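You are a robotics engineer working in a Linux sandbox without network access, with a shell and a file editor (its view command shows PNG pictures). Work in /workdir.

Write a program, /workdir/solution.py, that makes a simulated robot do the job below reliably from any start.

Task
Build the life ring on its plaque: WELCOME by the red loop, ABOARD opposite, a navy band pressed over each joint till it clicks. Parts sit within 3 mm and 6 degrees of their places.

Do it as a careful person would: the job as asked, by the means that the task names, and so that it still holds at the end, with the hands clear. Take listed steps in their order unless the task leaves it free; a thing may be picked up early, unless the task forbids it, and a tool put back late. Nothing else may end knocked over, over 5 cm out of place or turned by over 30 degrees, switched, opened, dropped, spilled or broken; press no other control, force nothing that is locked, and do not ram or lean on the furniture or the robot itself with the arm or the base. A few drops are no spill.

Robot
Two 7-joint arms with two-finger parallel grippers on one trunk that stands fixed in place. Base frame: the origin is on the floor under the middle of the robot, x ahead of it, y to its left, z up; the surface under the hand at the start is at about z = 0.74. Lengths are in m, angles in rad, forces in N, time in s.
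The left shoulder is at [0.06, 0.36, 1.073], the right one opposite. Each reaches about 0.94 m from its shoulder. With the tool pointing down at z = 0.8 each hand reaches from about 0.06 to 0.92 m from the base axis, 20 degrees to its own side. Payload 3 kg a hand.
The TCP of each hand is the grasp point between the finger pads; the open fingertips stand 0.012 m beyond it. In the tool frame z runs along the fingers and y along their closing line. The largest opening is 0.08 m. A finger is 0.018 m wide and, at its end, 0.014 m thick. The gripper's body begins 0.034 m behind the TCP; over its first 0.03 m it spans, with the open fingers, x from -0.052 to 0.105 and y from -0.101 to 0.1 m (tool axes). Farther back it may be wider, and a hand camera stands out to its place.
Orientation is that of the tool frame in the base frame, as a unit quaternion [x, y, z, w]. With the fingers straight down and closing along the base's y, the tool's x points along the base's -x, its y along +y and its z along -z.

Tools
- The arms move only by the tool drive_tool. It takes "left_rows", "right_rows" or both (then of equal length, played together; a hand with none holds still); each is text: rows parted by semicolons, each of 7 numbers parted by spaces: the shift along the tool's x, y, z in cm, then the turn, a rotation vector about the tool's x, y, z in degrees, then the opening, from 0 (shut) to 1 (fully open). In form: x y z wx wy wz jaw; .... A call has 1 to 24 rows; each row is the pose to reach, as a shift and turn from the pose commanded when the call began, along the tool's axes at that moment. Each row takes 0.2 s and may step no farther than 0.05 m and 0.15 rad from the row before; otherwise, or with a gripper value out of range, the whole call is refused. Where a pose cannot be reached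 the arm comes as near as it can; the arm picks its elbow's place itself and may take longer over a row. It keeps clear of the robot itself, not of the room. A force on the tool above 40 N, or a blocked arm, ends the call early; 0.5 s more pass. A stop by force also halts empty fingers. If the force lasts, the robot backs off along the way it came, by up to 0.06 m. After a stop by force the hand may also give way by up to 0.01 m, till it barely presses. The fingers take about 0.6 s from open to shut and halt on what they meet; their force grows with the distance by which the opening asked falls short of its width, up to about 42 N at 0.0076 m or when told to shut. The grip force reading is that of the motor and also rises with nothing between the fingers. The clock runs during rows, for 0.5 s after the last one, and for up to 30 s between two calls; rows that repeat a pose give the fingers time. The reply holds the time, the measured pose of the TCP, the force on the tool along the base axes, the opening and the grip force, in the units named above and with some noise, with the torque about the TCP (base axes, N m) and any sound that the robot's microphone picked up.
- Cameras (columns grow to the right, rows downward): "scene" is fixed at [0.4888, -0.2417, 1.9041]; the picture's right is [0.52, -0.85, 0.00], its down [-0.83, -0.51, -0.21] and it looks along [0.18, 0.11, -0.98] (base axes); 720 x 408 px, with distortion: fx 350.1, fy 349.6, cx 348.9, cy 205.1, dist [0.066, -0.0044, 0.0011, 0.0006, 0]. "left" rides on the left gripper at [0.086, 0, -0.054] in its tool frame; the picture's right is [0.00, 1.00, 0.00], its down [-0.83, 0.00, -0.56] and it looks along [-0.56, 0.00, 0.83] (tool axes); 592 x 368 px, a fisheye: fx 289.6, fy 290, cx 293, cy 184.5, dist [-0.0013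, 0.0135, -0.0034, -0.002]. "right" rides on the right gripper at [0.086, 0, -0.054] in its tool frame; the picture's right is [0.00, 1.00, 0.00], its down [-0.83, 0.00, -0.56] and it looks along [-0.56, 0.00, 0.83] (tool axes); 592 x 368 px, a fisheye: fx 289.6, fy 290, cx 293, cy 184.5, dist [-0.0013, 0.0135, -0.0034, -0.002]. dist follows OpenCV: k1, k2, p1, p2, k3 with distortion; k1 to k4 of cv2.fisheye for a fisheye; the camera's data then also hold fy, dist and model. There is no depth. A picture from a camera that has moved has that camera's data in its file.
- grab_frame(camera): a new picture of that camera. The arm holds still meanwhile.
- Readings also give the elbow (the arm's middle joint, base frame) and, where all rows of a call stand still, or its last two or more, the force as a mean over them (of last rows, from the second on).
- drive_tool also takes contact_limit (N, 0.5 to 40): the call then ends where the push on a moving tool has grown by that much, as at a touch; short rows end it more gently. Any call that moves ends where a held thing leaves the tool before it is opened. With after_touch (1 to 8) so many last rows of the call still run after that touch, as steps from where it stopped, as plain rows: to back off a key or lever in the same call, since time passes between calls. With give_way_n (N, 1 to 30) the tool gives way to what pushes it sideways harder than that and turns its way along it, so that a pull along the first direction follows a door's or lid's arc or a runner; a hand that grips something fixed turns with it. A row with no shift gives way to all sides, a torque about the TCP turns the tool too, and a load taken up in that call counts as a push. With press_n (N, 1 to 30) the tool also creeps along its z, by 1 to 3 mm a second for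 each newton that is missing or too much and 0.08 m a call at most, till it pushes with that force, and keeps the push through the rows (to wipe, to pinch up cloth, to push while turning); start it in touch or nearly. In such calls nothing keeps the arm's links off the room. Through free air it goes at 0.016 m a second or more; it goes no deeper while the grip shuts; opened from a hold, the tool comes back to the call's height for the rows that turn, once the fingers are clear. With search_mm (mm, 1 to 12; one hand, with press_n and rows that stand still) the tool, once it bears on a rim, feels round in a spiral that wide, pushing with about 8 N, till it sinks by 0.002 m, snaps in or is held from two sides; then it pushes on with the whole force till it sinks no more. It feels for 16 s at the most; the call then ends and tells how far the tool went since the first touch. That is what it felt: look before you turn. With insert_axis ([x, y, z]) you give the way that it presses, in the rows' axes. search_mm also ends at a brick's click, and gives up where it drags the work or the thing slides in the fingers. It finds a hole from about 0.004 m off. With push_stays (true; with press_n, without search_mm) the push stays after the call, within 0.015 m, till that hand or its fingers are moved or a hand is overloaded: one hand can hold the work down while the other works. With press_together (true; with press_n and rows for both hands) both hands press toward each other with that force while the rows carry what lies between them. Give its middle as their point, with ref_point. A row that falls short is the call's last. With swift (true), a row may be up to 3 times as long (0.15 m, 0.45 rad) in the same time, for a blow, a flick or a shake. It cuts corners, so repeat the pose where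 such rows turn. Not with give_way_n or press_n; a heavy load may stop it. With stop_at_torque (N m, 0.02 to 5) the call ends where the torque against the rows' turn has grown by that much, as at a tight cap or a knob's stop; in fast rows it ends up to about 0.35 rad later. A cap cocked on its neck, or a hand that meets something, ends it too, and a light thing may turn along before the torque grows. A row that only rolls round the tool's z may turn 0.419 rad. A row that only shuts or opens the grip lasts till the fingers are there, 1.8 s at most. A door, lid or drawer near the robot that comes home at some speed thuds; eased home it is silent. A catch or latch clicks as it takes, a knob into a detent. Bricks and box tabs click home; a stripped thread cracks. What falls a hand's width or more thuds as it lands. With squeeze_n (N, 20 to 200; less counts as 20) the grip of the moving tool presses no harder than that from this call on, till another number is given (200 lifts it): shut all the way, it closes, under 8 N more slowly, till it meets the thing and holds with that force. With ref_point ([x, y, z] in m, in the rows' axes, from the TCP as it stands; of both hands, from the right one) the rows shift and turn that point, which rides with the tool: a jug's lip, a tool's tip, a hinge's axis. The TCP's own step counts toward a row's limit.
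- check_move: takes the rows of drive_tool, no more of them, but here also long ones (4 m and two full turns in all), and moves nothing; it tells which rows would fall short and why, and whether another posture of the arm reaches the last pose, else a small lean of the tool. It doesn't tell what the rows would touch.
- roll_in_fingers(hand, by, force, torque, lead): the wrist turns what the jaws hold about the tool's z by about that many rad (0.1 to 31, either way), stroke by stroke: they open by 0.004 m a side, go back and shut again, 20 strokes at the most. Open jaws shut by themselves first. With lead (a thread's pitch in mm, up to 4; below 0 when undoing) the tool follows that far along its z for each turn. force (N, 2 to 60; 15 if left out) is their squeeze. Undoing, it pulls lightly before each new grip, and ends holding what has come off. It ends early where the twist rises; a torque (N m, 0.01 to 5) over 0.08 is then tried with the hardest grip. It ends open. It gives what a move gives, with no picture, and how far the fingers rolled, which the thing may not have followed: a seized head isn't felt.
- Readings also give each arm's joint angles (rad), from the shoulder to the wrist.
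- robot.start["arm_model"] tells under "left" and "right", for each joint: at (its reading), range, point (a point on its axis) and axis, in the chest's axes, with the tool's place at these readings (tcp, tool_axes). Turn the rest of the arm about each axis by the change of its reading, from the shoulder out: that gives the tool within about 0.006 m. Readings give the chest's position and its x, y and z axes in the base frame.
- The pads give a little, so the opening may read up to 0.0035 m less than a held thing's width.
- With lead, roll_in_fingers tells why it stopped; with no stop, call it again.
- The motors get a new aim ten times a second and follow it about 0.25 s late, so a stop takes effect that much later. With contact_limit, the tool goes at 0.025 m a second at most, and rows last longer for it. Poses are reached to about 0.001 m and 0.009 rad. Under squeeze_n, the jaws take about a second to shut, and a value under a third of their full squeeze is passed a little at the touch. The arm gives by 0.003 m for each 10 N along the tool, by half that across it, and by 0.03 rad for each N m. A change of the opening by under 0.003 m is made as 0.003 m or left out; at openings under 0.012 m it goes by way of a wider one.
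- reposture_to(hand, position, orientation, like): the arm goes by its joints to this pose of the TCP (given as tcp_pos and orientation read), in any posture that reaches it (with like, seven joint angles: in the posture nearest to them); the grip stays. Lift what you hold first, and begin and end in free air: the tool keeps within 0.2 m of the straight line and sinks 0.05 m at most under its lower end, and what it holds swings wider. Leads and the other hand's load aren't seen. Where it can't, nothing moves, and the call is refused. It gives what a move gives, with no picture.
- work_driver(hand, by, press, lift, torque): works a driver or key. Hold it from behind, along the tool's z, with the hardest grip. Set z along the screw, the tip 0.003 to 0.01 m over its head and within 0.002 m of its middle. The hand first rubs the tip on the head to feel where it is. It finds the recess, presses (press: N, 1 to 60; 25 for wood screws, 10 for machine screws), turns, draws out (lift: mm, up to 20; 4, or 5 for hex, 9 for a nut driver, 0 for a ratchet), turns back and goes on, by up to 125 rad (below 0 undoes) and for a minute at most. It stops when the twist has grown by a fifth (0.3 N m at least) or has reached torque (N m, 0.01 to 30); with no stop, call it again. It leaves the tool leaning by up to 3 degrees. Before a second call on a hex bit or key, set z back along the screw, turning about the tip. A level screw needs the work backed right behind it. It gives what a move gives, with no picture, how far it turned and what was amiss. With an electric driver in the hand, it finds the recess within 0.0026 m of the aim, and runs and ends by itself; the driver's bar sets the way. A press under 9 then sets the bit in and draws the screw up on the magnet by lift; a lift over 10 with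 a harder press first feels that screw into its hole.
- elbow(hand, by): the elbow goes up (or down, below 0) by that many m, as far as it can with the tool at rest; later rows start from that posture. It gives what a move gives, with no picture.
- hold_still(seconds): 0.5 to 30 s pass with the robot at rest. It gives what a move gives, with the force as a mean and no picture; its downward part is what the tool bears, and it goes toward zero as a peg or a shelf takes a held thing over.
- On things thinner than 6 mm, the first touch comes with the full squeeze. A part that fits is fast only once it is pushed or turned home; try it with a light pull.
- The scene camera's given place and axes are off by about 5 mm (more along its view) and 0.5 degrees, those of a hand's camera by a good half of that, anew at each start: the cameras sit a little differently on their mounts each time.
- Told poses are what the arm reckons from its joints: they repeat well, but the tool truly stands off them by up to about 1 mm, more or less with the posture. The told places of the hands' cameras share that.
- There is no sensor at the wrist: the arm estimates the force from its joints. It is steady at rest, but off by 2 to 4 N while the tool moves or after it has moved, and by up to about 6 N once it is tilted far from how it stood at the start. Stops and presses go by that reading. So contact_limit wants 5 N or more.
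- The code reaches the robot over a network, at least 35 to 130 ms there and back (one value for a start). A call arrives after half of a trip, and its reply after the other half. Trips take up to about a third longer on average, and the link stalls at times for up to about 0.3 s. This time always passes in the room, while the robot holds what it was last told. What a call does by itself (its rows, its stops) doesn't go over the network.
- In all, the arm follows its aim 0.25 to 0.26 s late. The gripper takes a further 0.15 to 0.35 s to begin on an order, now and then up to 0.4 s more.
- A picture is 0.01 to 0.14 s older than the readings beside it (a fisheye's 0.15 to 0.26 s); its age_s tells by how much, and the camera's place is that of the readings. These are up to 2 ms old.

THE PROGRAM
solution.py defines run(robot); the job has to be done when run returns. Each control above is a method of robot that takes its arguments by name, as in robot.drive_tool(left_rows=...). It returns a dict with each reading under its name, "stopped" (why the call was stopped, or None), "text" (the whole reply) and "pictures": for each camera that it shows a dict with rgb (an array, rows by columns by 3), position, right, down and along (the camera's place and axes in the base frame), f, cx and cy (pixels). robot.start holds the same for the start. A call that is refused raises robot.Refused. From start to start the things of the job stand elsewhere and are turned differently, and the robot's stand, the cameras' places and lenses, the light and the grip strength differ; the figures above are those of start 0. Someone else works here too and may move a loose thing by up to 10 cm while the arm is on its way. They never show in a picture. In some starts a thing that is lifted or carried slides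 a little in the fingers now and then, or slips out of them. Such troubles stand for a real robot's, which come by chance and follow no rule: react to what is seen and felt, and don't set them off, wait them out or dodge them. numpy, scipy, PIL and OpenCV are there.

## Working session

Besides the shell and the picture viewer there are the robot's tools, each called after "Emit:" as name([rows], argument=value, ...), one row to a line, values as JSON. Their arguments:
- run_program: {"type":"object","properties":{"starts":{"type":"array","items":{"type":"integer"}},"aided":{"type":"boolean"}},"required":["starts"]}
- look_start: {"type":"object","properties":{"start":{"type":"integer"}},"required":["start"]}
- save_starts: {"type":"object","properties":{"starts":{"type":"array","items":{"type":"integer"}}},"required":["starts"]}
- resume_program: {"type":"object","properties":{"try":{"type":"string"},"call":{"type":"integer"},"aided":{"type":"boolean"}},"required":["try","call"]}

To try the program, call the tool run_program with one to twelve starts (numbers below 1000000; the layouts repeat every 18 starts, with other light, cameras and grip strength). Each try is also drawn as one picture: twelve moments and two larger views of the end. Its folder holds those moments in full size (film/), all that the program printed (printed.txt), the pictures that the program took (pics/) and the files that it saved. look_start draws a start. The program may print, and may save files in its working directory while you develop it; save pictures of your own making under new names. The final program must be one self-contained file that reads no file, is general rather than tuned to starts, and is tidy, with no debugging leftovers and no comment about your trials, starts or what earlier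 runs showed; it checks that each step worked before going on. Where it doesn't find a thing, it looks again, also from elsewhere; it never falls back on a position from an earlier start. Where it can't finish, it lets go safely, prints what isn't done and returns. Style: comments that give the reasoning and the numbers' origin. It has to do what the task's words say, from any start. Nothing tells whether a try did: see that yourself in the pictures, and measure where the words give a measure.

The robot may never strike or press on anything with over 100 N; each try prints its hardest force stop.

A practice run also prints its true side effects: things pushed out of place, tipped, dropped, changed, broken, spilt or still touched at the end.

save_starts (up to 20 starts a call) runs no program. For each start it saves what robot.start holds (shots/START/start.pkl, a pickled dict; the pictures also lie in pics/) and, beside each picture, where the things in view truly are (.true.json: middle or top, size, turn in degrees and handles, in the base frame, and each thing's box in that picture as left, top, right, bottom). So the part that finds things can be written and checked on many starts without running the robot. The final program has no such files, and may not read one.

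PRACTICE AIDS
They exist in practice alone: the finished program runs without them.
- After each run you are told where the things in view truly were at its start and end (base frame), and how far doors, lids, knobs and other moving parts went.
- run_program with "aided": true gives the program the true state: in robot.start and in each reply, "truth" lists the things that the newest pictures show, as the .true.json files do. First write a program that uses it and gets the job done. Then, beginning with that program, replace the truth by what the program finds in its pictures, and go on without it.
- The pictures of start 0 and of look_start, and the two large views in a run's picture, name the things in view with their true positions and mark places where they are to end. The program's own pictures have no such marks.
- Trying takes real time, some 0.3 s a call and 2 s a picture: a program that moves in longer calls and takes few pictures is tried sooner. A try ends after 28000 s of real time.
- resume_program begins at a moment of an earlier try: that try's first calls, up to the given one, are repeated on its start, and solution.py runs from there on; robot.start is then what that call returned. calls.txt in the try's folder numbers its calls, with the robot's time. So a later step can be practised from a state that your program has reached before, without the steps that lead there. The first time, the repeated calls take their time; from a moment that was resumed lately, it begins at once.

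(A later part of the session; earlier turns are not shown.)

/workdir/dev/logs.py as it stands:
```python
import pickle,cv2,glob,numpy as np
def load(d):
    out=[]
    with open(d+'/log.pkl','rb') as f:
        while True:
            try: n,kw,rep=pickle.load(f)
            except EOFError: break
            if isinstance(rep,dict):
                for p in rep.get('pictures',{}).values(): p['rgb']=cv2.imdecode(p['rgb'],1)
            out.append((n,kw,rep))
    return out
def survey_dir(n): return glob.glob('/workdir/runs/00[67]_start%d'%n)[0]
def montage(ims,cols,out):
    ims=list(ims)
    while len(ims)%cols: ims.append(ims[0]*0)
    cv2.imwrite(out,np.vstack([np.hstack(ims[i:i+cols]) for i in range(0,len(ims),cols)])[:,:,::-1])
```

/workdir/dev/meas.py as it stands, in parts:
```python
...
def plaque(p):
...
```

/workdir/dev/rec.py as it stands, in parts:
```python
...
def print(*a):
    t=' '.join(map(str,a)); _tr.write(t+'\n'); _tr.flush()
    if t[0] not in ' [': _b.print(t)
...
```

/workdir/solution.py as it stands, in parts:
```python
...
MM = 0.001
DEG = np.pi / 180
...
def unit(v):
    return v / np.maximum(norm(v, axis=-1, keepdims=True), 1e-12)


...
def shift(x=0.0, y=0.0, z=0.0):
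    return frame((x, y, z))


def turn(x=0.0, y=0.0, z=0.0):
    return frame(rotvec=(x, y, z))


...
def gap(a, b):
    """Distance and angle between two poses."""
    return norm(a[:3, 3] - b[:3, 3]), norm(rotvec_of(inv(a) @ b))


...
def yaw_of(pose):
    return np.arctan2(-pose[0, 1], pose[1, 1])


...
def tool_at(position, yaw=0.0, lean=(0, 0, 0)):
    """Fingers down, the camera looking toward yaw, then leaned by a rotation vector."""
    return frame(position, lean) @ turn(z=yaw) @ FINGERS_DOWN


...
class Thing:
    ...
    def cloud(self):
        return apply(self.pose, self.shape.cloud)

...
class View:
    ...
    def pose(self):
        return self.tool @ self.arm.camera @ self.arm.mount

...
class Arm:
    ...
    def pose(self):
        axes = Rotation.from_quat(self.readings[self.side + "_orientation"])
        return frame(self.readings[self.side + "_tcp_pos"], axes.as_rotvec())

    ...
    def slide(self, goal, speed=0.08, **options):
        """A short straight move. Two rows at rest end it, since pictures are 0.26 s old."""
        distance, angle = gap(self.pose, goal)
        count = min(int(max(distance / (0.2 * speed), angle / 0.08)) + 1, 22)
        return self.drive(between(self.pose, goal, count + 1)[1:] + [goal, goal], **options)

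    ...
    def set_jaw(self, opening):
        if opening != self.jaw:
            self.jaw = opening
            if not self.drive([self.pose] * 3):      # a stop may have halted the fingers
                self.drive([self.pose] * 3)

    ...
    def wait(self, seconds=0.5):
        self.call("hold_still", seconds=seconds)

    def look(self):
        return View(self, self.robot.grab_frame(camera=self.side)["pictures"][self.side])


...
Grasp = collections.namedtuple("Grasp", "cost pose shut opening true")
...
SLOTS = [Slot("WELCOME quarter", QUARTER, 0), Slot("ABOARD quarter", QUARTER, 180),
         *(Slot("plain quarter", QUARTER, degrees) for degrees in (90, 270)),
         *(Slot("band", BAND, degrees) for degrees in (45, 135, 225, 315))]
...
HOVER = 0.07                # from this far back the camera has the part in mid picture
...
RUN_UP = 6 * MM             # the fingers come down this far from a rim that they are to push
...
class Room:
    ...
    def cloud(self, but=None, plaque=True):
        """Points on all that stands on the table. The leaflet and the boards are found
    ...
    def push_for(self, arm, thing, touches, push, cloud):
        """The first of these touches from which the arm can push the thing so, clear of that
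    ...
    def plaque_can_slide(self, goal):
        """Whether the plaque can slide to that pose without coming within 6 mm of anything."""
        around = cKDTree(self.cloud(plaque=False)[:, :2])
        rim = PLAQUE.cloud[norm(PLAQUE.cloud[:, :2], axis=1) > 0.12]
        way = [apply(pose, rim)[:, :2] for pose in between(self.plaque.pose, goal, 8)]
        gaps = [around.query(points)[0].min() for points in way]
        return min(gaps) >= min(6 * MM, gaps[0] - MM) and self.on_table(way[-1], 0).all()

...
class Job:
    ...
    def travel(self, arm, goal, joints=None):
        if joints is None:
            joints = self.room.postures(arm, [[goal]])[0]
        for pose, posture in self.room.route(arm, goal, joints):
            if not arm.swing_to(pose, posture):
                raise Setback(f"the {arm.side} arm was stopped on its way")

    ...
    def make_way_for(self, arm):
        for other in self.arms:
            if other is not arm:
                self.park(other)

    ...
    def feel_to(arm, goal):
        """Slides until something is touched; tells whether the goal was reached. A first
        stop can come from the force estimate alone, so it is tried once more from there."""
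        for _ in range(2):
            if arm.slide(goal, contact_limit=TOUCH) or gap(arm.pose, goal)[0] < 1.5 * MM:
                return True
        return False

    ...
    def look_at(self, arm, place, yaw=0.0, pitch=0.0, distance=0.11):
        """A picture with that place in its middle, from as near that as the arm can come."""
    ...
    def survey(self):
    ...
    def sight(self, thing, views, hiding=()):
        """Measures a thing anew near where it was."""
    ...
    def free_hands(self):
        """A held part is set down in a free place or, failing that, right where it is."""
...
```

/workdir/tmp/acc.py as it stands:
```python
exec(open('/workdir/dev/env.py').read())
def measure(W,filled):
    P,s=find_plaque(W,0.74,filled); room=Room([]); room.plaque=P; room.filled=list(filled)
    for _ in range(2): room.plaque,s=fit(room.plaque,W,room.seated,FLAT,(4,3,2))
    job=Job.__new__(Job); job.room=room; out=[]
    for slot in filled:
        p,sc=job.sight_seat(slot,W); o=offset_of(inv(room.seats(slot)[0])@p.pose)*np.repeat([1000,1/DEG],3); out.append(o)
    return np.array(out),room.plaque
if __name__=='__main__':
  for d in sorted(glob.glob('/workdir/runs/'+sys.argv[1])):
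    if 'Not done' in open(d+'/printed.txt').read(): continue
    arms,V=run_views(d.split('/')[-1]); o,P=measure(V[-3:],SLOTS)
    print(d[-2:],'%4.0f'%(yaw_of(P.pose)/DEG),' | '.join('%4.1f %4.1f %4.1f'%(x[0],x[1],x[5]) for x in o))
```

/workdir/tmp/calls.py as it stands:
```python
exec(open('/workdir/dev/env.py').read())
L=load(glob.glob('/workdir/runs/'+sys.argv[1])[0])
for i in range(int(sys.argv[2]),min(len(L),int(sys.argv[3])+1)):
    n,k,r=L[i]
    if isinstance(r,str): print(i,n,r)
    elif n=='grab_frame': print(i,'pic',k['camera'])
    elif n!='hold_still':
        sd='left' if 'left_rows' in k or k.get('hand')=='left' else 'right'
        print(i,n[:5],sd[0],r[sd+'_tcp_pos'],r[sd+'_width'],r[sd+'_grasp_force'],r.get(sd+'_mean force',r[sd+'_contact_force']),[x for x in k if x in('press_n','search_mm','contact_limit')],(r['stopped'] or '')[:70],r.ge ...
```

```bash
cd /workdir && grep -v refit runs/024_start39/trace.txt | cut -c1-220 | head -60; python3 tmp/calls.py 024_start39 55 110 | cut -c1-200; cat dev/env.py
```

```text
[37 624s] calibrate -> left n4 mount [0.6, 0.1, -4.5, 1.7, 5.7, -6.7] plaque [630.1, -8.5, 753.1] [0.0, -0.0, 119.2]
[50 644s] calibrate -> right n4 mount [-0.3, 0.9, -6.4, 2.1, 8.0, -2.2] plaque [629.8, -8.7, 754.8] [0.0, -0.0, 118.5]
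    seat band n4 0.18 1.8mm 0.8deg
    seat band n4 0.18 4.1mm 2.4deg
[56 669s] survey -> ba[843.5, 164.2, 749.1] [-0.3, -1.0, 57.4]; ba[760.0, -89.9, 772.1] [8.5, 0.1, -34.8]
[56 669s] take_hold right band cost 20.0
[66 684s] set_down right 
  [68 690s drive_tool] stopped in row 4 (right hand): TOUCH 
[70 694s] take_hold left band cost 1.1
[81 711s] fit_part left band  225
  [90 723s drive_tool]  {'heard': 'snap'}
    seat band n1 0.85 1.0mm 1.1deg
[94 728s] take_hold right band cost 10.0
[105 747s] set_down right 
  [107 754s drive_tool] stopped in row 4 (right hand): TOUCH 
[109 757s] take_hold right band cost 4.0
[121 773s] set_down right 
[127 785s] take_hold right band cost 0.0
[137 798s] fit_part right band  45
  [145 809s drive_tool] stopped in row 3 (right hand): TOUCH 
  [146 812s drive_tool]  {'heard': 'snap'}
    seat band n1 0.90 1.4mm 0.9deg
[150 816s] nudge right plaque cost 0.0  
  [156 828s drive_tool] stopped in row 2 (right hand): the force on the tool passed its limit at 40 N (the readings are from after the stop) 
[160 833s] nudge right plaque cost 0.0  
  [165 841s drive_tool] stopped in row 2 (right hand): TOUCH 
[169 846s] nudge right plaque cost 0.0  
  [174 855s drive_tool] stopped in row 2 (right hand): TOUCH 
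    seat WELCOME n3 1.00 0.7mm 0.3deg
    seat ABOARD  n3 1.00 0.7mm 0.4deg
    seat plain q n3 0.99 0.6mm 0.3deg
    seat plain q n3 1.00 0.6mm 0.6deg
    seat band n3 0.97 1.9mm 0.4deg
    seat band n3 0.94 1.5mm 1.4deg
    seat band n3 0.99 0.9mm 0.8deg
    seat band n3 0.96 1.4mm 1.1deg
The life ring is built, and all its parts were seen in their places.
56 pic right
57 drive r [0.7619, -0.0889, 0.8796] 0.0418 0.1 [1.23, 0.13, -0.08] []  
58 repos r [0.7876, -0.1094, 0.8364] 0.0418 0.1 [0.5, -0.6, -0.7] []  
60 pic right
61 drive r [0.7831, -0.1068, 0.8042] 0.0418 0.0 [0.39, -0.61, 0.51] ['contact_limit']  
62 pic right
63 drive r [0.7799, -0.1032, 0.7676] 0.0418 0.1 [0.87, -0.45, -1.34] ['contact_limit']  
64 drive r [0.7798, -0.1031, 0.7674] 0.0255 34.7 [0.92, -0.46, -1.72] []  
65 drive r [0.7801, -0.1032, 0.8267] 0.0255 35.1 [1.33, -0.91, -0.07] []  
66 pic right
67 repos r [0.5674, -0.19, 0.8223] 0.0255 35.2 [1.7, -0.3, -1.6] []  
68 drive r [0.5683, -0.1896, 0.7788] 0.0255 34.7 [0.6, -0.3, 0.1] ['contact_limit'] stopped in row 4 (right hand): the force on the tool changed by as muc 
69 drive r [0.5684, -0.1898, 0.7788] 0.0394 0.1 [1.09, -0.21, 0.36] []  
70 drive r [0.5474, -0.178, 0.8449] 0.0394 0.1 [0.81, -0.21, -0.24] []  
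71 repos r [0.4201, -0.3298, 1.0302] 0.0394 0.0 [1.4, -0.8, -0.3] []  
72 drive l [0.42, 0.3298, 1.0305] 0.0679 0.1 [-0.28, -0.81, -0.56] []  
73 repos l [0.8309, 0.1722, 0.8368] 0.0679 0.1 [-0.4, -0.2, -0.2] []  
75 pic left
76 drive l [0.8373, 0.169, 0.8014] 0.0679 0.0 [0.27, -0.24, -0.16] ['contact_limit']  
77 pic left
78 drive l [0.842, 0.1652, 0.7669] 0.0679 0.1 [0.76, -1.55, 0.49] ['contact_limit']  
79 drive l [0.8421, 0.1652, 0.7671] 0.0522 35.3 [0.81, -1.69, 0.65] []  
80 drive l [0.8426, 0.1649, 0.8198] 0.0522 35.4 [0.88, -0.53, -0.77] []  
81 pic left
82 repos l [0.714, -0.0333, 0.8185] 0.0522 35.0 [1.6, -1.1, 1.1] []  
84 pic left
85 drive l [0.7144, -0.0313, 0.807] 0.0522 35.3 [1.23, -1.84, 1.16] []  
86 drive l [0.7139, -0.0321, 0.789] 0.0522 35.0 [1.83, -1.73, 0.76] ['contact_limit']  
87 pic left
88 drive l [0.7157, -0.032, 0.7873] 0.0522 34.7 [1.06, -0.73, -0.03] ['contact_limit']  
89 drive l [0.7153, -0.0321, 0.7734] 0.0522 35.2 [0.4, -1.14, 2.28] ['contact_limit']  
90 drive l [0.7159, -0.0324, 0.7716] 0.0522 35.3 [-7.72, 3.9, 25.72] ['press_n']  snap
91 drive l [0.7158, -0.0323, 0.7717] 0.0522 34.8 [1.09, -0.61, 8.44] []  
92 drive l [0.7155, -0.0323, 0.7717] 0.0661 0.0 [0.23, -1.27, 0.3] []  
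93 drive l [0.7178, -0.0209, 0.8356] 0.0661 0.0 [1.8, -0.71, 0.38] []  
94 pic left
95 repos l [0.42, 0.3295, 1.03] 0.0661 0.1 [0.2, -1.0, -0.4] []  
96 drive r [0.4199, -0.33, 1.0304] 0.0684 0.0 [1.46, 0.28, -0.02] []  
97 repos r [0.5299, -0.2142, 0.8308] 0.0684 0.0 [2.3, 0.5, 0.1] []  
99 pic right
100 drive r [0.5545, -0.2074, 0.7998] 0.0684 0.1 [1.22, -0.9, -0.75] ['contact_limit']  
101 pic right
102 drive r [0.5594, -0.1901, 0.7695] 0.0684 0.0 [2.14, 0.12, -0.57] ['contact_limit']  
103 drive r [0.5594, -0.1902, 0.7695] 0.0522 34.9 [2.31, 0.42, -0.33] []  
104 drive r [0.5591, -0.19, 0.8285] 0.0522 34.6 [0.82, -0.43, -0.71] []  
105 pic right
106 repos r [0.5452, -0.1827, 0.8065] 0.0522 34.8 [-0.8, -2.4, -2.1] []  
107 drive r [0.5454, -0.1824, 0.7655] 0.0522 34.3 [0.1, -2.4, 0.2] ['contact_limit'] stopped in row 4 (right hand): the force on the tool changed by as muc 
108 drive r [0.5454, -0.1824, 0.7655] 0.0664 0.1 [0.21, -2.13, 0.03] []  
109 drive r [0.5728, -0.1424, 0.8149] 0.0664 0.0 [-0.5, -1.94, -0.37] []  
110 drive r [0.5729, -0.1424, 0.815] 0.0664 0.0 [-0.65, -2.06, -0.57] []  
# offline harness: exec modules, build views from logs
import sys,json,time,glob; sys.path.insert(0,'/workdir/dev')
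from logs import *
for _f in sorted(glob.glob('/workdir/dev/p[1-9]_*.py')): exec(compile(open(_f).read(),_f,'exec'))
class NoRobot:
    class Refused(Exception): pass
def views_of(d):
    L=load(d); rd=dict(L[0][2]); arms={s:Arm(NoRobot,s,rd) for s in ('left','right')}; V=[]
    for i,(n,k,r) in enumerate(L):
        if not isinstance(r,dict): continue
        if n=='grab_frame':
            if k['camera'] in arms:
                v=View(arms[k['camera']],r['pictures'][k['camera']]); v.truth=r.get('truth'); v.rgb=r['pictures'][k['camera']]['rgb']; v.n=i; V.append(v)
        else: rd.update(r)
    return arms,V
def truth_things(V):
    out={}
    for v in V:
        for t in v.truth or []: out[(t['name'],round(t['centre'][0],2),round(t['centre'][1],2))]=t
    return list(out.values())
def draw(view,things,scale=2,col=(0,255,0)):
    im=cv2.resize(view.rgb,None,fx=scale,fy=scale,interpolation=cv2.INTER_CUBIC)
    for t in things:
        m,pl,w,f=match_outline(view,t,view.hidden([o for o in things if o is not t and t.shape is PLAQUE]),2)
        if len(m):
            for p,ff in zip(view.project(apply(t.pose,m)),f): cv2.circle(im,tuple(int(x) for x in np.round((p+.5)*scale-.5)),1,col if ff else (255,0,255),-1)
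    return im[::-1,::-1].copy()
def true_pose(t):
    c=np.array(t['centre'])
    if 'quarter' in t['name']: return frame((c[0],c[1],t['foot_top_z'][0]),(0,0,(t['yaw']+90)*DEG))@shift(0.0094)
    if 'band' in t['name']: return frame((c[0],c[1],t['foot_top_z'][0]),(0,0,(t['yaw']+45)*DEG))
    if 'plaque' in t['name']: return frame((c[0],c[1],0.754),(0,0,(t['yaw']+90)*DEG))@shift(-0.0185)
def crop(view,things,place,half=70,scale=3):
    im=draw(view,things,scale)[::-1,::-1]; c=view.project(place[None])[0]*scale
    return cv2.getRectSubPix(np.ascontiguousarray(im),(2*half*scale,2*half*scale),(float(c[0]),float(c[1])))[::-1,::-1].copy()
def calibrated_views(s):
    arms,V=views_of(survey_dir(s)); p,sc=find_plaque(V,0.74)
    for a in arms.values():
        fit(p.at(frame((*p.place[:2],0.754),(0,0,yaw_of(p.pose)))),[v for v in V if v.arm is a],(),FLAT,calibrate=True); a.calibrated=True
    return arms,V,p
def sub(f,a,b):
    s=open(f).read(); assert a in s,(f,a); open(f,'w').write(s.replace(a,b))
def gdesc(g):
    T=g.pose; return 'c%.1f'%g.cost
import re
def run_views(d):
    d=glob.glob('/workdir/runs/'+d)[0]; arms,V=views_of(d)
    for l in open(d+'/trace.txt'):
        m=re.search(r'calibrate -> (\w+) n\d mount (\[.*?\])',l)
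        if m: o=np.array(eval(m[2]))*MM; arms[m[1]].mount=frame(o[:3],o[3:]); arms[m[1]].calibrated=True
    return arms,V
PP=lambda T:'%s %s'%(np.round(T[:3,3]*1000,1).tolist(),np.round(np.r_[np.arcsin(T[2,:2]),yaw_of(T)]/DEG,1).tolist())
```

```bash
cd /workdir && python3 tmp/calls.py 024_start39 150 180 | cut -c1-200; cat > tmp/q.py <<'E'
exec(open('/workdir/dev/env.py').read())
L=load('/workdir/runs/024_start39')
for i in (155,156,164,165):
    n,k,r=L[i]; print(i,k); print(r['text'][:700]); print()
E
python3 tmp/q.py; ls runs/024_start39 runs/024_start39/film
```

```text
150 pic right
151 drive r [0.5448, 0.0142, 0.8471] 0.08 0.1 [1.79, 0.32, 0.26] []  
152 repos r [0.5003, 0.0317, 0.8278] 0.08 0.1 [0.1, -0.6, -0.7] []  
154 pic right
155 drive r [0.4989, 0.0317, 0.7579] 0.08 0.0 [1.02, -0.23, -0.54] ['contact_limit']  
156 drive r [0.5095, 0.0287, 0.7591] 0.08 0.0 [0.8, -0.1, -0.1] ['contact_limit'] stopped in row 2 (right hand): the force on the tool passed its limit  
157 drive r [0.5047, 0.0305, 0.8275] 0.08 0.1 [0.96, 0.02, 0.75] []  
158 repos r [0.635, -0.0098, 0.8658] 0.08 0.1 [0.8, 0.3, 0.3] []  
160 pic right
161 repos r [0.5039, 0.0325, 0.8275] 0.08 0.0 [0.6, -0.3, -0.2] []  
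163 pic right
164 drive r [0.5042, 0.0318, 0.758] 0.08 0.1 [1.53, -0.35, 0.18] ['contact_limit']  
165 drive r [0.5109, 0.03, 0.7582] 0.08 0.0 [1.5, 0.1, -0.9] ['contact_limit'] stopped in row 2 (right hand): the force on the tool changed by as muc 
166 drive r [0.5051, 0.0305, 0.828] 0.08 0.1 [1.29, -1.14, -1.09] []  
167 repos r [0.6355, -0.0095, 0.8644] 0.08 0.0 [1.0, -0.9, -0.1] []  
169 pic right
170 repos r [0.5075, 0.0319, 0.8278] 0.08 0.0 [0.5, -0.5, 0.7] []  
172 pic right
173 drive r [0.5077, 0.0312, 0.7585] 0.08 0.1 [0.22, -0.73, -0.47] ['contact_limit']  
174 drive r [0.5161, 0.0282, 0.7584] 0.08 0.0 [1.0, -0.8, 0.3] ['contact_limit'] stopped in row 2 (right hand): the force on the tool changed by as muc 
175 drive r [0.5106, 0.0304, 0.8286] 0.08 0.2 [0.64, -0.4, -0.31] []  
176 repos r [0.6411, -0.0111, 0.8653] 0.08 0.1 [0.6, -0.9, 0.9] []  
178 pic right
179 repos r [0.644, -0.0107, 0.9049] 0.08 0.1 [0.8, -0.5, -0.7] []  
155 {'right_rows': '0.0156 -0.0115 1.4012 -0.0292 0.0357 -0.0042 1.0000; 0.0312 -0.0230 2.8025 -0.0585 0.0714 -0.0083 1.0000; 0.0469 -0.0346 4.2037 -0.0877 0.1071 -0.0125 1.0000; 0.0625 -0.0461 5.6049 -0.1170 0.1428 -0.0167 1.0000; 0.0781 -0.0576 7.0062 -0.1462 0.1785 -0.0209 1.0000; 0.0781 -0.0576 7.0062 -0.1462 0.1785 -0.0209 1.0000; 0.0781 -0.0576 7.0062 -0.1462 0.1785 -0.0209 1.0000', 'contact_limit': 7}
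clock: 826.1
left_tcp_pos: [0.4202, 0.3298, 1.0301]
left_orientation: [-0.002, 1.0, -0.001, 0.002]
left_contact_force: [0.5, -1.9, -0.1]
left_mean force: [0.46, -1.96, -0.04]
left_torque: [0.16, -0.04, -0.09]
left_width: 0.0661
left_grasp_force: 0.0
left_joint angles: [0.175, -0.538, -0.091, 2.709, -0.056, 0.965, 0.131]
left_elbow: [-0.0291, 0.383, 1.3871]
right_tcp_pos: [0.4989, 0.0317, 0.7579]
right_orientation: [0.149, 0.989, 0.001, -0.002]
right_contact_force: [1.0, -0.1, -0.5]
right_mean force: [1.02, -0.23, -0.54]
right_torque: [0.02, 0.24, 0.04]
right_width: 0.08
right_grasp_force: 0.0
right_joint angles: [0.813, 0.656, -0.077, 2.032, 0.12, 0.459, 0.942]
right_elbow: [0.2423, -0.177, 

156 {'right_rows': '-1.5775 -0.0006 -0.0067 0.0000 0.0000 -0.0000 1.0000; -3.1549 -0.0012 -0.0134 0.0000 0.0000 -0.0000 1.0000; -4.7324 -0.0019 -0.0201 0.0000 0.0000 -0.0000 1.0000; -6.3099 -0.0025 -0.0268 0.0000 0.0000 -0.0000 1.0000; -7.8874 -0.0031 -0.0335 0.0000 0.0000 -0.0000 1.0000; -7.8874 -0.0031 -0.0335 0.0000 0.0000 -0.0000 1.0000; -7.8874 -0.0031 -0.0335 0.0000 0.0000 -0.0000 1.0000', 'contact_limit': 14}
clock: 827.6
left_tcp_pos: [0.4202, 0.3298, 1.0301]
left_orientation: [-0.002, 1.0, -0.001, 0.002]
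left_contact_force: [0.3, -2.1, -0.4]
left_torque: [0.15, 0.02, -0.14]
left_width: 0.0661
left_grasp_force: 0.1
left_joint angles: [0.175, -0.538, -0.091, 2.709, -0.056, 0.965, 0.131]
left_elbow: [-0.0281, 0.3829, 1.387]
right_tcp_pos: [0.5095, 0.0287, 0.7591]
right_orientation: [0.15, 0.989, 0.0, -0.005]
right_contact_force: [0.8, -0.1, -0.1]
right_torque: [0.11, 0.18, 0.04]
right_width: 0.08
right_grasp_force: 0.0
right_joint angles: [0.796, 0.667, -0.079, 2.004, 0.12, 0.483, 0.929]
right_elbow: [0.2459, -0.179, 1.27]
right joints allow a turn about the tool's z of: [1.745, -5.236]
chest posi

164 {'right_rows': '-0.0086 -0.0167 1.4031 -0.0068 0.0089 0.0293 1.0000; -0.0172 -0.0334 2.8061 -0.0136 0.0179 0.0587 1.0000; -0.0258 -0.0501 4.2092 -0.0204 0.0268 0.0880 1.0000; -0.0344 -0.0668 5.6123 -0.0272 0.0357 0.1173 1.0000; -0.0430 -0.0835 7.0153 -0.0340 0.0446 0.1467 1.0000; -0.0430 -0.0835 7.0153 -0.0340 0.0446 0.1467 1.0000; -0.0430 -0.0835 7.0153 -0.0340 0.0446 0.1467 1.0000', 'contact_limit': 7}
clock: 840.0
left_tcp_pos: [0.4202, 0.3298, 1.0301]
left_orientation: [-0.002, 1.0, -0.001, 0.002]
left_contact_force: [0.5, -1.6, -1.4]
left_mean force: [0.39, -1.42, -1.27]
left_torque: [0.05, 0.04, 0.05]
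left_width: 0.0661
left_grasp_force: 0.1
left_joint angles: [0.175, -0.538, -0.091, 2.709, -0.056, 0.965, 0.131]
left_elbow: [-0.0289, 0.383, 1.387]
right_tcp_pos: [0.5042, 0.0318, 0.758]
right_orientation: [0.157, 0.988, 0.0, 0.0]
right_contact_force: [1.5, -0.2, 0.2]
right_mean force: [1.53, -0.35, 0.18]
right_torque: [-0.03, 0.22, 0.01]
right_width: 0.08
right_grasp_force: 0.1
right_joint angles: [0.817, 0.665, -0.087, 2.016, 0.119, 0.466, 0.956]
right_elbow: [0.243, -0.1762, 1.2711]
r

165 {'right_rows': '-1.5087 0.0109 0.0000 0.0000 0.0000 -0.0000 1.0000; -3.0174 0.0219 0.0000 0.0000 0.0000 -0.0000 1.0000; -4.5261 0.0328 0.0000 0.0000 0.0000 -0.0000 1.0000; -6.0348 0.0437 0.0000 0.0000 0.0000 -0.0000 1.0000; -7.5434 0.0547 0.0000 0.0000 0.0000 -0.0000 1.0000; -7.5434 0.0547 0.0000 0.0000 0.0000 -0.0000 1.0000; -7.5434 0.0547 0.0000 0.0000 0.0000 -0.0000 1.0000', 'contact_limit': 14}
clock: 841.4
left_tcp_pos: [0.4201, 0.3298, 1.0301]
left_orientation: [-0.002, 1.0, -0.001, 0.002]
left_contact_force: [0.6, -1.2, -1.4]
left_torque: [-0.06, 0.03, 0.09]
left_width: 0.0661
left_grasp_force: 0.0
left_joint angles: [0.175, -0.538, -0.091, 2.709, -0.056, 0.965, 0.131]
left_elbow: [-0.0289, 0.383, 1.387]
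right_tcp_pos: [0.5109, 0.03, 0.7582]
right_orientation: [0.155, 0.988, -0.001, -0.003]
right_contact_force: [1.5, 0.1, -0.9]
right_torque: [-0.02, 0.22, -0.11]
right_width: 0.08
right_grasp_force: 0.0
right_joint angles: [0.803, 0.672, -0.084, 1.997, 0.119, 0.483, 0.942]
right_elbow: [0.2459, -0.1768, 1.2692]
right joints allow a turn about the tool's z of: [1.745, -5.236]
ches

runs/024_start39:
calls.txt
film
film.png
log.pkl
pics
printed.txt
solution.py
trace.txt

runs/024_start39/film:
00_0s.png
01_24s.png
02_88s.png
03_114s.png
04_156s.png
05_199s.png
06_298s.png
07_369s.png
08_461s.png
09_569s.png
10_783s.png
11_878s.png
```

```bash
cd /workdir && wc -l runs/024_start39/calls.txt; grep -n "82[3-9]" runs/024_start39/calls.txt | cut -c1-150 | tail -8; cat dev/build.sh; cat dev/ed.py; cat tmp/e.py | head -5
```

```text
561 runs/024_start39/calls.txt
527:527 826.1 s drive_tool
528:528 827.6 s drive_tool
529:529 829.6 s drive_tool
cd /workdir; cat dev/p[0-9]_*.py > solution.py; [ "$1" = final ] || cat dev/rec.py >> solution.py; python3 -m py_compile solution.py; wc -l solution.py
import glob
def sub(f,a,b):
    f=glob.glob('/workdir/dev/'+f+'*.py')[0]; s=open(f).read(); assert s.count(a)==1,(f,s.count(a),a); open(f,'w').write(s.replace(a,b))
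def between(f,a,b,new):
    f=glob.glob('/workdir/dev/'+f+'*.py')[0]; s=open(f).read(); i=s.index(a); j=s.index(b,i) if b else len(s); open(f,'w').write(s[:i]+new+s[j:])
import sys; sys.path.insert(0,'/workdir/dev')
from ed import *
between('p6','def band_grasps','@functools.cache','''def band_grasps():
    """Across its legs, or from edge to edge of its crown or of one leg; and that from any
    side, since it may have tipped over."""
```

```bash
cd /workdir && cat > tmp/exp_push.py <<'E'

def _run(robot):
    s0=_pickle.load(open('/workdir/runs/023_start39/log.pkl','rb'))[2]
    robot.start={**s0,**robot.start}
    job=Job(robot); arm=job.arms[1]
    def st(t): print('X',t,np.round(arm.pose[:3,3]*1000,1),np.round(arm.force,1))
    st('start')
    for i in range(6):
        arm.slide(arm.pose@shift(-0.002),speed=0.003); st('2mm')
    arm.look()
    arm.slide(arm.pose@shift(-0.015),speed=0.005,contact_limit=14); st('15mm 5mm/s')
    arm.look()
    arm.slide(arm.pose@shift(-0.015),speed=0.01,contact_limit=14); st('15mm 10mm/s')
    arm.look()
    arm.slide(arm.pose@shift(-0.015),speed=0.025,contact_limit=14); st('15mm 25mm/s')
    arm.look()
    arm.slide(arm.pose@shift(0.005,0,-0.07)); arm.look()
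E
sh dev/build.sh; cat tmp/exp_push.py >> solution.py
```

```text
1928 solution.py
```

Emit:
resume_program(try="024_start39", call=527, aided=true)

```text
start 39: the program ran to its end; ended at 846 s after 15 calls; force stops 0; side effects: none; picture: runs/025_start39/film.png
truly, at the start (base frame, m): round plaque middle [0.667, -0.03, 0.753], turned 87.0 degrees; welcome ring quarter middle [0.867, 0.427, 0.763], turned -104.0 degrees; aboard ring quarter middle [0.676, 0.384, 0.763], turned -30.0 degrees; plain ring quarter middle [0.83, -0.505, 0.763], turned -21.0 degrees; plain ring quarter middle [0.673, -0.502, 0.763], turned 78.0 degrees; navy band middle [0.843, 0.164, 0.765], turned -167.0 degrees; navy band middle [0.66, 0.194, 0.761], turned -92.0 degrees; navy band middle [0.809, -0.363, 0.765], turned 0.0 degrees; navy band middle [0.687, -0.246, 0.761], turned -14.0 degrees; life ring parts board middle [0.777, 0.289, 0.744], turned -90.0 degrees; life ring parts board middle [0.741, -0.407, 0.744], turned -86.0 degrees
truly, at the end (base frame, m): round plaque middle [0.65, 0.0, 0.753], turned 29.0 degrees; welcome ring quarter middle [0.621, 0.052, 0.768], turned 29.0 degrees; aboard ring quarter middle [0.696, -0.085, 0.768], turned -152.0 degrees; plain ring quarter middle [0.727, 0.021, 0.768], turned -61.0 degrees; plain ring quarter middle [0.59, -0.054, 0.768], turned 119.0 degrees; navy band middle [0.742, -0.041, 0.77], turned 118.0 degrees; navy band middle [0.683, 0.067, 0.77], turned -150.0 degrees; navy band middle [0.575, 0.009, 0.77], turned -60.0 degrees; navy band middle [0.633, -0.1, 0.77], turned 28.0 degrees; life ring parts board middle [0.777, 0.289, 0.744], turned -90.0 degrees
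X start [499.1  31.4 757.7] [ 1.4  0.6 -0.5]
X 2mm [500.7  31.1 757.7] [0.3 0.2 0.3]
X 2mm [502.6  30.3 757.8] [ 1.6 -0.2 -0.1]
X 2mm [504.9  29.1 757.9] [ 1.  -0.2  0.1]
X 2mm [505.8  29.5 758.1] [-0.8 -0.1 -0.8]
X 2mm [505.9  29.6 758.1] [-4.9  0.6  0. ]
X 2mm [507.7  29.3 758.5] [-6.4  1.6  2.3]
X 15mm 5mm/s [508.9  29.4 757.7] [ 0.3 -0.5  0.3]
X 15mm 10mm/s [519.3  26.2 758.3] [-6.9  1.1  2.7]
X 15mm 25mm/s [533.8  21.5 758.4] [-6.3  1.7  1.6]
```

```bash
cd /workdir && for d in runs/019_* runs/023_*; do echo -n "$d: "; grep -E "calibrate -> left|slide_plaque" $d/trace.txt | sed -E 's/.*plaque \[([0-9.-]+), ([0-9.-]+), [0-9.]+\] \[.*, ([0-9.-]+)\].*/(\1,\2,\3)/' | tr '\n' ' '; echo; done
```

```text
runs/019_start26: (579.6,55.0,1.8) 
runs/019_start27: (756.0,8.0,-178.2) (616.3,7.0,-178.5) (612.7,8.3,-175.8) (607.1,8.5,-173.3) (756.3,7.0,-178.5) (756.3,7.0,-178.5) (756.3,7.0,-178.5) (756.3,7.0,-178.5) (756.3,7.0,-178.5) 
runs/019_start28: (686.1,-30.3,-175.8) (605.8,-29.9,-175.6) (685.8,-29.9,-175.6) (685.8,-29.9,-175.6) 
runs/019_start29: (626.3,45.4,-172.2) (605.6,26.3,-172.4) (625.6,46.3,-172.4) 
runs/019_start30: (672.5,42.1,2.6) (592.7,42.4,2.7) (594.8,42.5,2.7) (672.7,42.4,2.7) (672.7,42.4,2.7) 
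runs/019_start31: (724.9,58.1,-4.8) (604.9,18.0,-4.8) (606.1,27.8,-3.7) (606.8,19.1,-2.8) (724.9,58.0,-4.8) (724.9,58.0,-4.8) (724.9,58.0,-4.8) 
runs/019_start32: (647.5,-49.5,0.4) (607.6,-29.4,0.2) (647.6,-49.4,0.2) 
runs/019_start33: (714.7,54.7,-6.4) (615.2,15.0,-6.5) (607.4,20.7,-2.8) (600.0,34.1,-1.0) (715.2,55.0,-6.5) (715.2,55.0,-6.5) (715.2,55.0,-6.5) 
runs/019_start34: (681.2,-34.2,175.3) (621.4,-14.3,175.5) (607.2,8.8,172.1) 
runs/019_start35: (728.0,-60.4,1.8) (627.4,-2.1,1.1) (626.4,2.4,-4.1) (622.3,-1.1,-2.5) (614.2,10.6,-1.6) 
runs/019_start36: (729.3,-32.5,-179.8) (608.8,-12.8,-179.9) (621.4,-6.1,171.9) (616.8,-18.3,168.9) (728.8,-32.8,-179.9) (728.8,-32.8,-179.9) (728.8,-32.8,-179.9) 
runs/019_start37: (764.6,-27.4,-3.6) (604.9,-27.5,-3.4) (592.8,-28.9,-3.5) (594.4,-29.0,-3.0) (764.9,-27.5,-3.4) (764.9,-27.5,-3.4) (764.9,-27.5,-3.4) (764.9,-27.5,-3.4) 
runs/023_start38: (598.5,65.0,3.0) (578.1,65.1,2.9) (598.6,64.7,3.0) (598.6,64.7,3.0) 
runs/023_start39: (684.7,-30.2,177.4) (604.5,-30.4,177.2) (621.3,-12.7,167.6) (610.9,-8.3,146.0) (622.2,-3.3,124.0) 
runs/023_start40: (733.3,-44.4,2.3) (613.5,-4.0,2.3) (615.8,-15.6,-0.4) (617.7,-8.5,-1.9) (733.6,-44.3,2.2) (733.6,-44.3,2.2) (733.6,-44.3,2.2) 
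runs/023_start41: (628.7,58.5,1.8) (588.5,38.3,2.1) (628.5,57.8,1.7) 
runs/023_start42: (700.1,25.6,12.6) (619.9,6.2,12.4) (595.4,42.0,13.7) (615.9,62.2,13.7) 
runs/023_start43: (681.9,8.8,-7.8) (621.3,8.3,-7.4) (681.9,7.8,-7.7) 
runs/023_start44: (579.8,55.2,2.1) 
runs/023_start45: (755.6,7.6,-178.4) (615.9,7.9,-178.3) (619.4,12.5,178.8) (612.9,21.4,-177.9) (622.0,14.2,-172.2) (615.7,6.7,-169.8) (765.7,48.7,-179.8) (765.7,48.6,-179.8) (769.4,49.8,179.6) (773.4,51.1,178.8) (775.7,51.7,178.5) (778.7,52.5,178.3) (778.0,52.6,177.9) 
runs/023_start46: (685.7,-30.1,-175.7) (605.9,-29.6,-175.5) (615.4,-10.5,178.5) (686.1,-29.7,-175.6) (686.1,-29.7,-175.6) (686.1,-29.7,-175.6) 
runs/023_start47: (626.1,45.6,-172.3) (606.4,25.9,-172.5) (626.3,45.7,-172.3) 
runs/023_start48: (673.6,42.1,2.6) (612.8,21.5,2.7) (604.7,34.2,4.4) (673.4,41.7,2.6) (673.4,41.7,2.6) 
runs/023_start49: (724.6,57.7,-4.9) (624.7,-1.9,-4.9) (578.1,67.1,-5.0) (581.2,52.9,-1.3) (658.9,106.9,-4.9) (658.9,106.9,-4.9) 
```

```bash
cd /workdir && cat tmp/acc2.py; python3 tmp/acc.py '023_*'; cat dev/p3_vision.py
```

```text
exec(open('/workdir/dev/env.py').read())
d=sys.argv[1]; arms,V=run_views(d); tr=open('/workdir/runs/'+d+'/trace.txt').read()
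fits=[(int(m[1]),m[2],int(m[3])) for m in re.finditer(r'\[(\d+) \d+s\] fit_part (\w+) band  (\d+)',tr)]
snaps=[int(m[1]) for m in re.finditer(r'\[(\d+) \d+s drive_tool\].*snap',tr)]
L=load('/workdir/runs/'+d)
filled=SLOTS[:4]; room=Room([]); job=Job.__new__(Job); job.room=room
def show(W,tag):
    room.filled=list(filled); room.plaque,s=find_plaque(W,0.74,filled) if room.plaque is None else refit([room.plaque],W,room.seated,[FLAT]); out=[]
    for slot in filled:
        p,sc=job.sight_seat(slot,W); o=offset_of(inv(room.seats(slot)[0])@p.pose)*np.repeat([1000,1/DEG],3)
        out.append('%d: %4.1f %4.1f'%(slot.degrees,o[0],o[5]-o[1]/1.536) if slot.shape is QUARTER else 'B%d: %4.1f %4.1f %4.1f'%(slot.degrees,o[0],o[1],o[5]))
    print(tag,[v.n for v in W],np.round(room.plaque.place[:2]*1000,1),'%.1f'%(yaw_of(room.plaque.pose)/DEG),' | '.join(out))
for sn in snaps:
    n,side,deg=[f for f in fits if f[0]<sn][-1]
    show([v for v in V if v.n<sn][-2:],'before')
    for i in (sn-1,sn,sn+1,sn+2): r=L[i][2]; print('     ',i,side,deg,r[side+'_tcp_pos'],r.get(side+'_mean force',r[side+'_contact_force']),r[side+'_torque'])
    filled=filled+[s for s in SLOTS if s.degrees==deg]
    show([v for v in V if v.n>sn][:1],'after ')
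room.plaque=None; show(V[-3:],'end')
38    3 -0.6  0.2 -0.1 | -0.7  0.3 -0.2 | -0.1 -0.1  0.0 |  0.2  0.0 -0.0 | -0.8  0.5  0.2 | -1.2 -0.5  0.5 | -0.7 -1.2 -0.8 | -1.2 -0.3 -0.7
40    4 -0.2  0.4 -0.2 | -0.3  1.0 -0.5 | -0.2 -0.6  0.3 |  0.1 -0.1  0.0 |  0.0  0.2  0.9 | -1.9 -0.2 -0.7 | -0.2 -0.5  0.0 | -1.3 -0.5 -1.5
41    0 -0.4 -0.2  0.1 | -0.4 -0.6  0.3 |  0.1  0.1 -0.1 |  0.1  0.7 -0.4 | -0.6  0.6  0.5 | -0.1 -0.7 -0.3 | -1.0 -1.1 -0.7 | -0.9 -0.5 -1.0
42   12 -0.5 -0.3  0.2 | -0.3 -0.8  0.4 | -0.1  0.3 -0.1 |  0.3  0.8 -0.4 | -1.2  0.4 -0.7 |  0.0 -0.7  0.1 | -1.1 -1.0 -0.2 | -0.8 -0.5 -0.5
43   -8 -0.0  0.3 -0.2 | -0.9  0.4 -0.2 |  0.2 -0.2  0.1 |  0.3 -0.1  0.0 | -0.3  0.3  0.6 | -1.5  0.0 -0.4 | -0.4 -0.7 -0.8 | -1.2  0.1 -1.1
44    2  0.3 -0.2  0.1 |  0.3  1.2 -0.6 | -0.2 -0.6  0.3 |  0.7 -0.4  0.2 | -0.2 -0.4 -0.2 | -1.8 -0.8 -2.1 |  0.5  0.1 -0.7 | -0.3  0.7 -0.2
45  173  0.2  0.8 -0.4 |  0.1  1.4 -0.7 | -0.0 -0.5  0.2 |  0.4 -1.4  0.7 |  0.1 -0.9  0.8 | -2.5 -0.9 -3.8 |  1.5 -0.1  1.3 | -1.1  0.2 -0.7
46 -171  0.2 -0.9  0.4 |  0.1 -0.8  0.4 |  0.2  1.5 -0.7 |  0.2  0.6 -0.3 | -2.0  0.0 -0.7 |  0.7 -0.1  0.2 | -1.1  0.4  0.0 |  0.7 -0.4  0.6
47 -173 -0.2  0.4 -0.3 |  0.5  0.7 -0.4 |  0.8 -0.1  0.1 |  0.4 -1.2  0.6 |  0.2  0.2 -0.2 | -1.3 -0.1 -2.0 |  0.9  0.1  0.8 | -1.0  0.3 -0.1
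48    2 -0.4  0.2 -0.1 | -0.6 -0.4  0.2 |  0.3 -0.2  0.1 |  0.1  0.4 -0.2 | -0.4  0.7  0.2 | -0.1 -1.2 -0.2 | -1.0 -1.4 -0.4 | -1.0 -0.4 -0.8
49   -8 -0.6 -0.6  0.3 | -0.0 -1.5  0.8 |  0.2  1.5 -0.7 |  0.3  0.9 -0.5 | -2.3 -0.2 -1.1 |  1.4 -0.1  0.5 | -1.2 -1.5 -1.2 | -0.4 -1.0 -0.6
# --------------------------------------------------------------------------------------
# Measuring: a shape's outline is fitted to the edges in the hand cameras' pictures
# --------------------------------------------------------------------------------------

class View:
    """One picture of a hand camera, with the hand's state when it was taken."""

    def __init__(self, arm, picture):
        self.arm, self.tool, self.opening = arm, arm.pose, arm.width
        if arm.camera is None:
            axes = Rotation.from_matrix(np.c_[picture["right"], picture["down"], picture["along"]])
            arm.camera = inv(self.tool) @ frame(picture["position"], axes.as_rotvec())
        self.focal = np.array([picture["f"], picture.get("fy", picture["f"])])
        self.centre = np.array([picture["cx"], picture["cy"]])
        self.lens = np.r_[np.asarray(picture["dist"])[3::-1], 1]
        # Table, walls and hand are all nearly grey, so they give the colour cast.
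        image = np.asarray(picture["rgb"], np.float32)
        samples = image[::4, ::4].reshape(-1, 3)
        greyness = samples.min(axis=1) / (samples.max(axis=1) + 10) * (samples.max(axis=1) < 250)
        grey = samples[greyness >= min(0.62, np.percentile(greyness, 90))].mean(axis=0) + 1
        gains = grey.mean() / grey
        self.image = np.minimum(image * gains, 255 * gains.min())      # glare stays white

    @property
    def pose(self):
        return self.tool @ self.arm.camera @ self.arm.mount

    def pixels(self, points):
        """Fisheye projection of points in the camera's frame."""
        radius = np.maximum(norm(points[..., :2], axis=-1), 1e-9)
        angle = np.minimum(np.arctan2(radius, points[..., 2]), 1.5)
        scale = angle * np.polyval(self.lens, angle ** 2) / radius
        return (points[..., :2] * scale[..., None] * self.focal + self.centre).astype(np.float32)

    def project(self, points):
        return self.pixels(apply(inv(self.pose), points))

    def silhouette(self, hulls, pose):
        mask = np.zeros(self.image.shape[:2], np.uint8)
        for hull in np.round(self.project(apply(pose, hulls)) * 16).astype(np.int32):
            cv2.fillConvexPoly(mask, cv2.convexHull(hull), 1, shift=4)
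        return mask

    def hand(self):
        """Pixels that show the hand itself or the lens's rim."""
        boxes = hand_boxes(self.opening)
        # The body is drawn in slices, because the fisheye bends its long edges.
        cuts = np.linspace(*boxes[4, 1], 9)
        pieces = [*boxes[:4]] + [((-0.03, 0.03), span, (-0.09, boxes[4, 2, 1]))
                                 for span in zip(cuts, cuts[1:])]
        mask = self.silhouette(np.array([corners(box) for box in pieces]), self.tool)
        if not self.arm.calibrated:
            mask = grown(mask, 12)      # a mount that is 4 mm off, seen from 0.1 m
        rows, columns = np.indices(mask.shape)
        mask[np.hypot(columns - self.centre[0], rows - self.centre[1]) > 1.09 * self.focal[0]] = 1
        mask[[0, -1]] = mask[:, [0, -1]] = 1
        return grown(mask, 3)

    def hidden(self, things):
        masks = [grown(self.silhouette(thing.shape.hulls, thing.pose), 3) for thing in things]
        return np.max([self.hand, *masks], axis=0)


def grown(mask, radius):
    return cv2.dilate(mask, cv2.getStructuringElement(cv2.MORPH_ELLIPSE, (2 * radius + 1,) * 2))


def sample(image, pixels, method=cv2.INTER_LINEAR):
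    values = cv2.remap(image, pixels.reshape(len(pixels), -1, 2), None, method,
                       borderMode=cv2.BORDER_REPLICATE)
    return values.reshape(pixels.shape[:-1] + image.shape[2:])


def marked(mask, pixels):
    return sample(mask, pixels, cv2.INTER_NEAREST) > 0


def behind(points, eye, quarter):
    """Which points a quarter hides from an eye; rays are followed for its width and more."""
    points, eye = apply(inv(quarter.pose), points), apply(inv(quarter.pose), eye)
    inside = in_quarter(points + unit(eye - points) * np.arange(0, 0.08, 3 * MM)[:, None, None])
    return inside.any(axis=0) & ~inside[0]


def match_outline(view, thing, hidden, reach, quarters=()):
    """Looks for an edge within reach (pixels) of each visible piece of the outline.

    Returns the pieces' middles in the thing's frame, the normals of the planes through
    the camera and the edges found, the pieces' weights and which of them found an edge."""
    shape, pixel = thing.shape, 1 / view.focal[0]
    to_camera = inv(view.pose) @ thing.pose
    middles = apply(to_camera, shape.edges[:, 0])
    runs, first, second = np.moveaxis(shape.edges[:, 1:] @ to_camera[:3, :3].T, 1, 0)
    facing = [np.sum(face * middles, axis=1) < 0 for face in (first, second)]
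    crease = facing[0] & facing[1] & (np.sum(first * second, axis=1) < 0.3) & (not shape.contrast)
    rays = unit(middles)
    normals = np.cross(runs, rays)
    # Pieces shorter than 4 pixels share their evidence with their neighbours.
    weights = np.minimum(norm(normals, axis=1) / norm(middles, axis=1) / pixel / 4, 1)
    normals = unit(normals) * np.sign(np.sum(normals * (first + second), axis=1))[:, None]
    outside = view.pixels(rays + 2.5 * pixel * normals)
    on_outline = (facing[0] != facing[1]) & ~marked(view.silhouette(shape.hulls, thing.pose), outside)
    keep = (on_outline | crease) & ~marked(hidden, outside)
    for quarter in quarters:
        keep[keep] = ~behind(apply(view.pose, middles[keep]), view.pose[:3, 3], quarter)
    rays, normals, weights = rays[keep], normals[keep], weights[keep]
    if not len(rays):
        return rays, normals, weights, weights > 0

    steps = np.arange(-reach - 2, reach + 2.1, 0.5)
    across = rays[:, None] + normals[:, None] * steps[:, None] * pixel
    along = np.cross(rays, normals)[:, None] * pixel
    profiles = np.mean([sample(view.image, view.pixels(across + k * along), cv2.INTER_CUBIC)
                        for k in (-1, 0, 1)], axis=0)
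    slopes = 2 * gaussian_filter1d(profiles, 1.4, axis=1, order=1)
    if shape.contrast:
        strength = slopes @ shape.contrast
    else:
        # A white part is shaded toward its foot, so a change of hue says more than one of
        # light; and it is mostly, but not always, the lighter side of its outline.
        light = slopes.mean(axis=2, keepdims=True)
        strength = norm(0.45 * light + 1.3 * (slopes - light), axis=2)
        strength *= np.where((slopes.min(axis=2) < 0) | crease[keep, None], 1, 0.6)
    before, here, after = strength[:, :-2], strength[:, 1:-1], strength[:, 2:]
    merit = np.sqrt(np.clip(here, 0, 25)) * (here > before) * (here >= after)
    best = np.argmax(merit * np.exp(-0.5 * (steps[1:-1] / reach) ** 2), axis=1)
    before, here, after = (part[np.arange(len(best)), best] for part in (before, here, after))
    offsets = steps[best + 1] + 0.25 * (before - after) / np.minimum(before - 2 * here + after, -1e-6)
    grain = np.clip(profiles.mean(axis=(1, 2)) / 25, 1.2, 3.5)      # levels a pixel; less in the dark
    found = (here > grain) & (abs(offsets) <= reach)
    planes = normals - rays * (offsets * found)[:, None] * pixel
    return shape.edges[keep, 0], planes, weights, found


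def misses(view, pose, middles, planes):
    """How far each piece lies from its edge (pixels), and the slopes of that by a small
    shift and turn of the thing (first six) and of the camera's mount (last six)."""
    to_camera = inv(view.pose) @ pose
    points, local = apply(to_camera, middles), planes @ to_camera[:3, :3]
    scale = view.focal[0] / norm(points, axis=1)
    slopes = np.c_[local, np.cross(middles, local), -planes, -np.cross(points, planes)]
    return np.sum(points * planes, axis=1) * scale, slopes * scale[:, None]


# How far a guess is trusted: three shifts (m) and three turns (rad).
LOOSE = (0.01, 0.01, 0.006, 0.15, 0.15, 0.2)
FLAT = (0.01, 0.01, 0.003, 0.002, 0.002, 0.1)
ON_GROUND = (0.01, 0.01, 0.0005, 0.002, 0.002, 0.1)
HELD = (0.003, 0.005, 0.005, 0.1, 0.004, 0.05)      # the pads leave a part no room to roll
SEATED = (0.003, 0.003, 0.003, 0.03, 0.03, 0.03)
MOUNT = (0.003,) * 3 + (0.006,) * 3      # the cameras' stated error on their mounts
PIXEL_DOUBT = 1.0       # well over the grain, since errors along an outline go together

# Shares of an outline that lie on edges. True fits give 0.7 to 1; from afar, false ones up to 0.7.
FAINT, FOUND, SURE = 0.4, 0.6, 0.8


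def fit(thing, views, others=(), doubt=LOOSE, reaches=(12, 8, 5, 3, 2), calibrate=False):
    """Returns the thing where its outline fits best, and the share of that outline which
    lies on an edge. With calibrate, the camera's mount is corrected along with it."""
    # Where other things show, an outline is hidden or too faint; but a band stands out
    # against a quarter wherever it is in front.
    quarters = [other for other in others if thing.shape is BAND and other.shape is QUARTER
                and norm(other.place - thing.place) < 0.14]
    masks = [view.hidden([other for other in others if other not in quarters]) for view in views]
    arm, pose = views[0].arm, thing.pose
    size = 12 if calibrate else 6
    stiffness = (PIXEL_DOUBT / np.r_[doubt, MOUNT][:size]) ** 2
    for reach in reaches:
        matches = [match_outline(view, thing.at(pose), mask, reach, quarters)
                   for view, mask in zip(views, masks)]
        for scale in np.geomspace(reach / 2, max(reach / 5, 0.5), 4):
            prior = np.r_[offset_of(inv(thing.pose) @ pose), offset_of(arm.mount)][:size]
            matrix, vector = np.diag(stiffness), stiffness * prior
            for view, (middles, planes, weights, found) in zip(views, matches):
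                miss, slopes = misses(view, pose, middles, planes)
                weighted = slopes[:, :size].T * (weights * found / (1 + (miss / scale) ** 2))
                matrix, vector = matrix + weighted @ slopes[:, :size], vector + weighted @ miss
            step = -np.linalg.solve(matrix, vector)
            pose = pose @ frame(step[:3], step[3:6])
            if calibrate:
                arm.mount = arm.mount @ frame(step[6:9], step[9:])
    agreeing = visible = 0
    for view, (middles, planes, weights, found) in zip(views, matches):
        agreeing += np.sum(weights * found * (abs(misses(view, pose, middles, planes)[0]) < 1.2))
        visible += np.sum(weights)
    # A scrap of outline proves nothing: under 60 pixels of it count as unmatched.
    return thing.at(pose), agreeing / max(visible, 15)


def best_of(fits):
    return max(fits, key=lambda result: result[1])


def refit(guesses, views, others, doubts):
    """Fits a thing whose pose was known: first near the first guess, with the first doubt.
    While edges stay unmatched it searches wider, and takes only what fits clearly better."""
    searches = (6, 4, 3, 2), (14, 10, 7, 4, 3, 2), (32, 24, 18, 12, 8, 5, 3, 2)
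    best = None, -1
    for doubt, reaches, guess in itertools.product(doubts, searches, guesses):
        found = fit(guess, views, others, doubt, reaches)
        best = found if found[1] > best[1] + 0.03 else best
        if best[1] > 0.9:
            break
    return best
```

```bash
cd /workdir && cat > tmp/exp_push.py <<'E'

def _run(robot):
    s0=_pickle.load(open('/workdir/runs/023_start39/log.pkl','rb'))[2]
    robot.start={**s0,**robot.start}
    job=Job(robot); arm=job.arms[1]; room=job.room; room.filled=list(SLOTS)
    job.free_hands(); job.survey(); plaque=room.plaque
    for rep in range(2):
      for name,opening,yaw,behind in (('shut-x',0,0,0.128+0.009),('shut-y',0,90,0.128+0.014),('open40',0.04,0,0.1264+0.009)):
        for head in ((-70,110) if rep==0 else (-100,80)):
            step=0.03*np.array([np.cos(head*DEG),np.sin(head*DEG),0])
            way=None
            for arm in (job.arms if head<0 else job.arms[::-1]):
                for da in (0,20,-20,40,-40,60,-60):
                    h=(head+da)*DEG; step=0.03*np.array([np.cos(h),np.sin(h),0])
                    touches=[Grasp(0,turn(z=h-yaw_of(plaque.pose))@tool_at((-behind-RUN_UP,0,3*MM),(yaw+y)*DEG),None,opening,False) for y in (0,180)]
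                    room.tried=[]
                    if room.plaque_can_slide(shift(*step)@plaque.pose): way=room.push_for(arm,plaque,touches,shift(*step+RUN_UP*unit(step)),room.cloud(plaque=False))
                    if way: break
                if way: break
            if not way: print('X no way',name,head); continue
            touch,joints,push=way
            job.make_way_for(arm); arm.set_jaw(opening)
            job.travel(arm,plaque.pose@touch.pose@shift(z=-HOVER),joints); arm.wait(); job.sight(plaque,[arm.look()])
            job.feel_to(arm,plaque.pose@touch.pose); start=arm.pose; p0=plaque.pose; stops=[]
            for k in range(6):
                if arm.slide(push@start,contact_limit=20): break
                stops.append((round(gap(arm.pose,start)[0]*1000),'40N' in str(arm.readings['stopped']).replace(' ','')))
            arm.slide(shift(*-RUN_UP*unit(step))@arm.pose@shift(z=-HOVER))
            plaque.pose=shift(*step)@plaque.pose; job.sight(plaque,job.look_at(arm,plaque.place))
            print('X',name,arm.side,head+da,stops,np.round((plaque.pose-p0)[:2,3]*1000-step[:2]*1000,1),round((yaw_of(plaque.pose)-yaw_of(p0))/DEG,1))
E
sh dev/build.sh; cat tmp/exp_push.py >> solution.py
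```

```text
1928 solution.py
```

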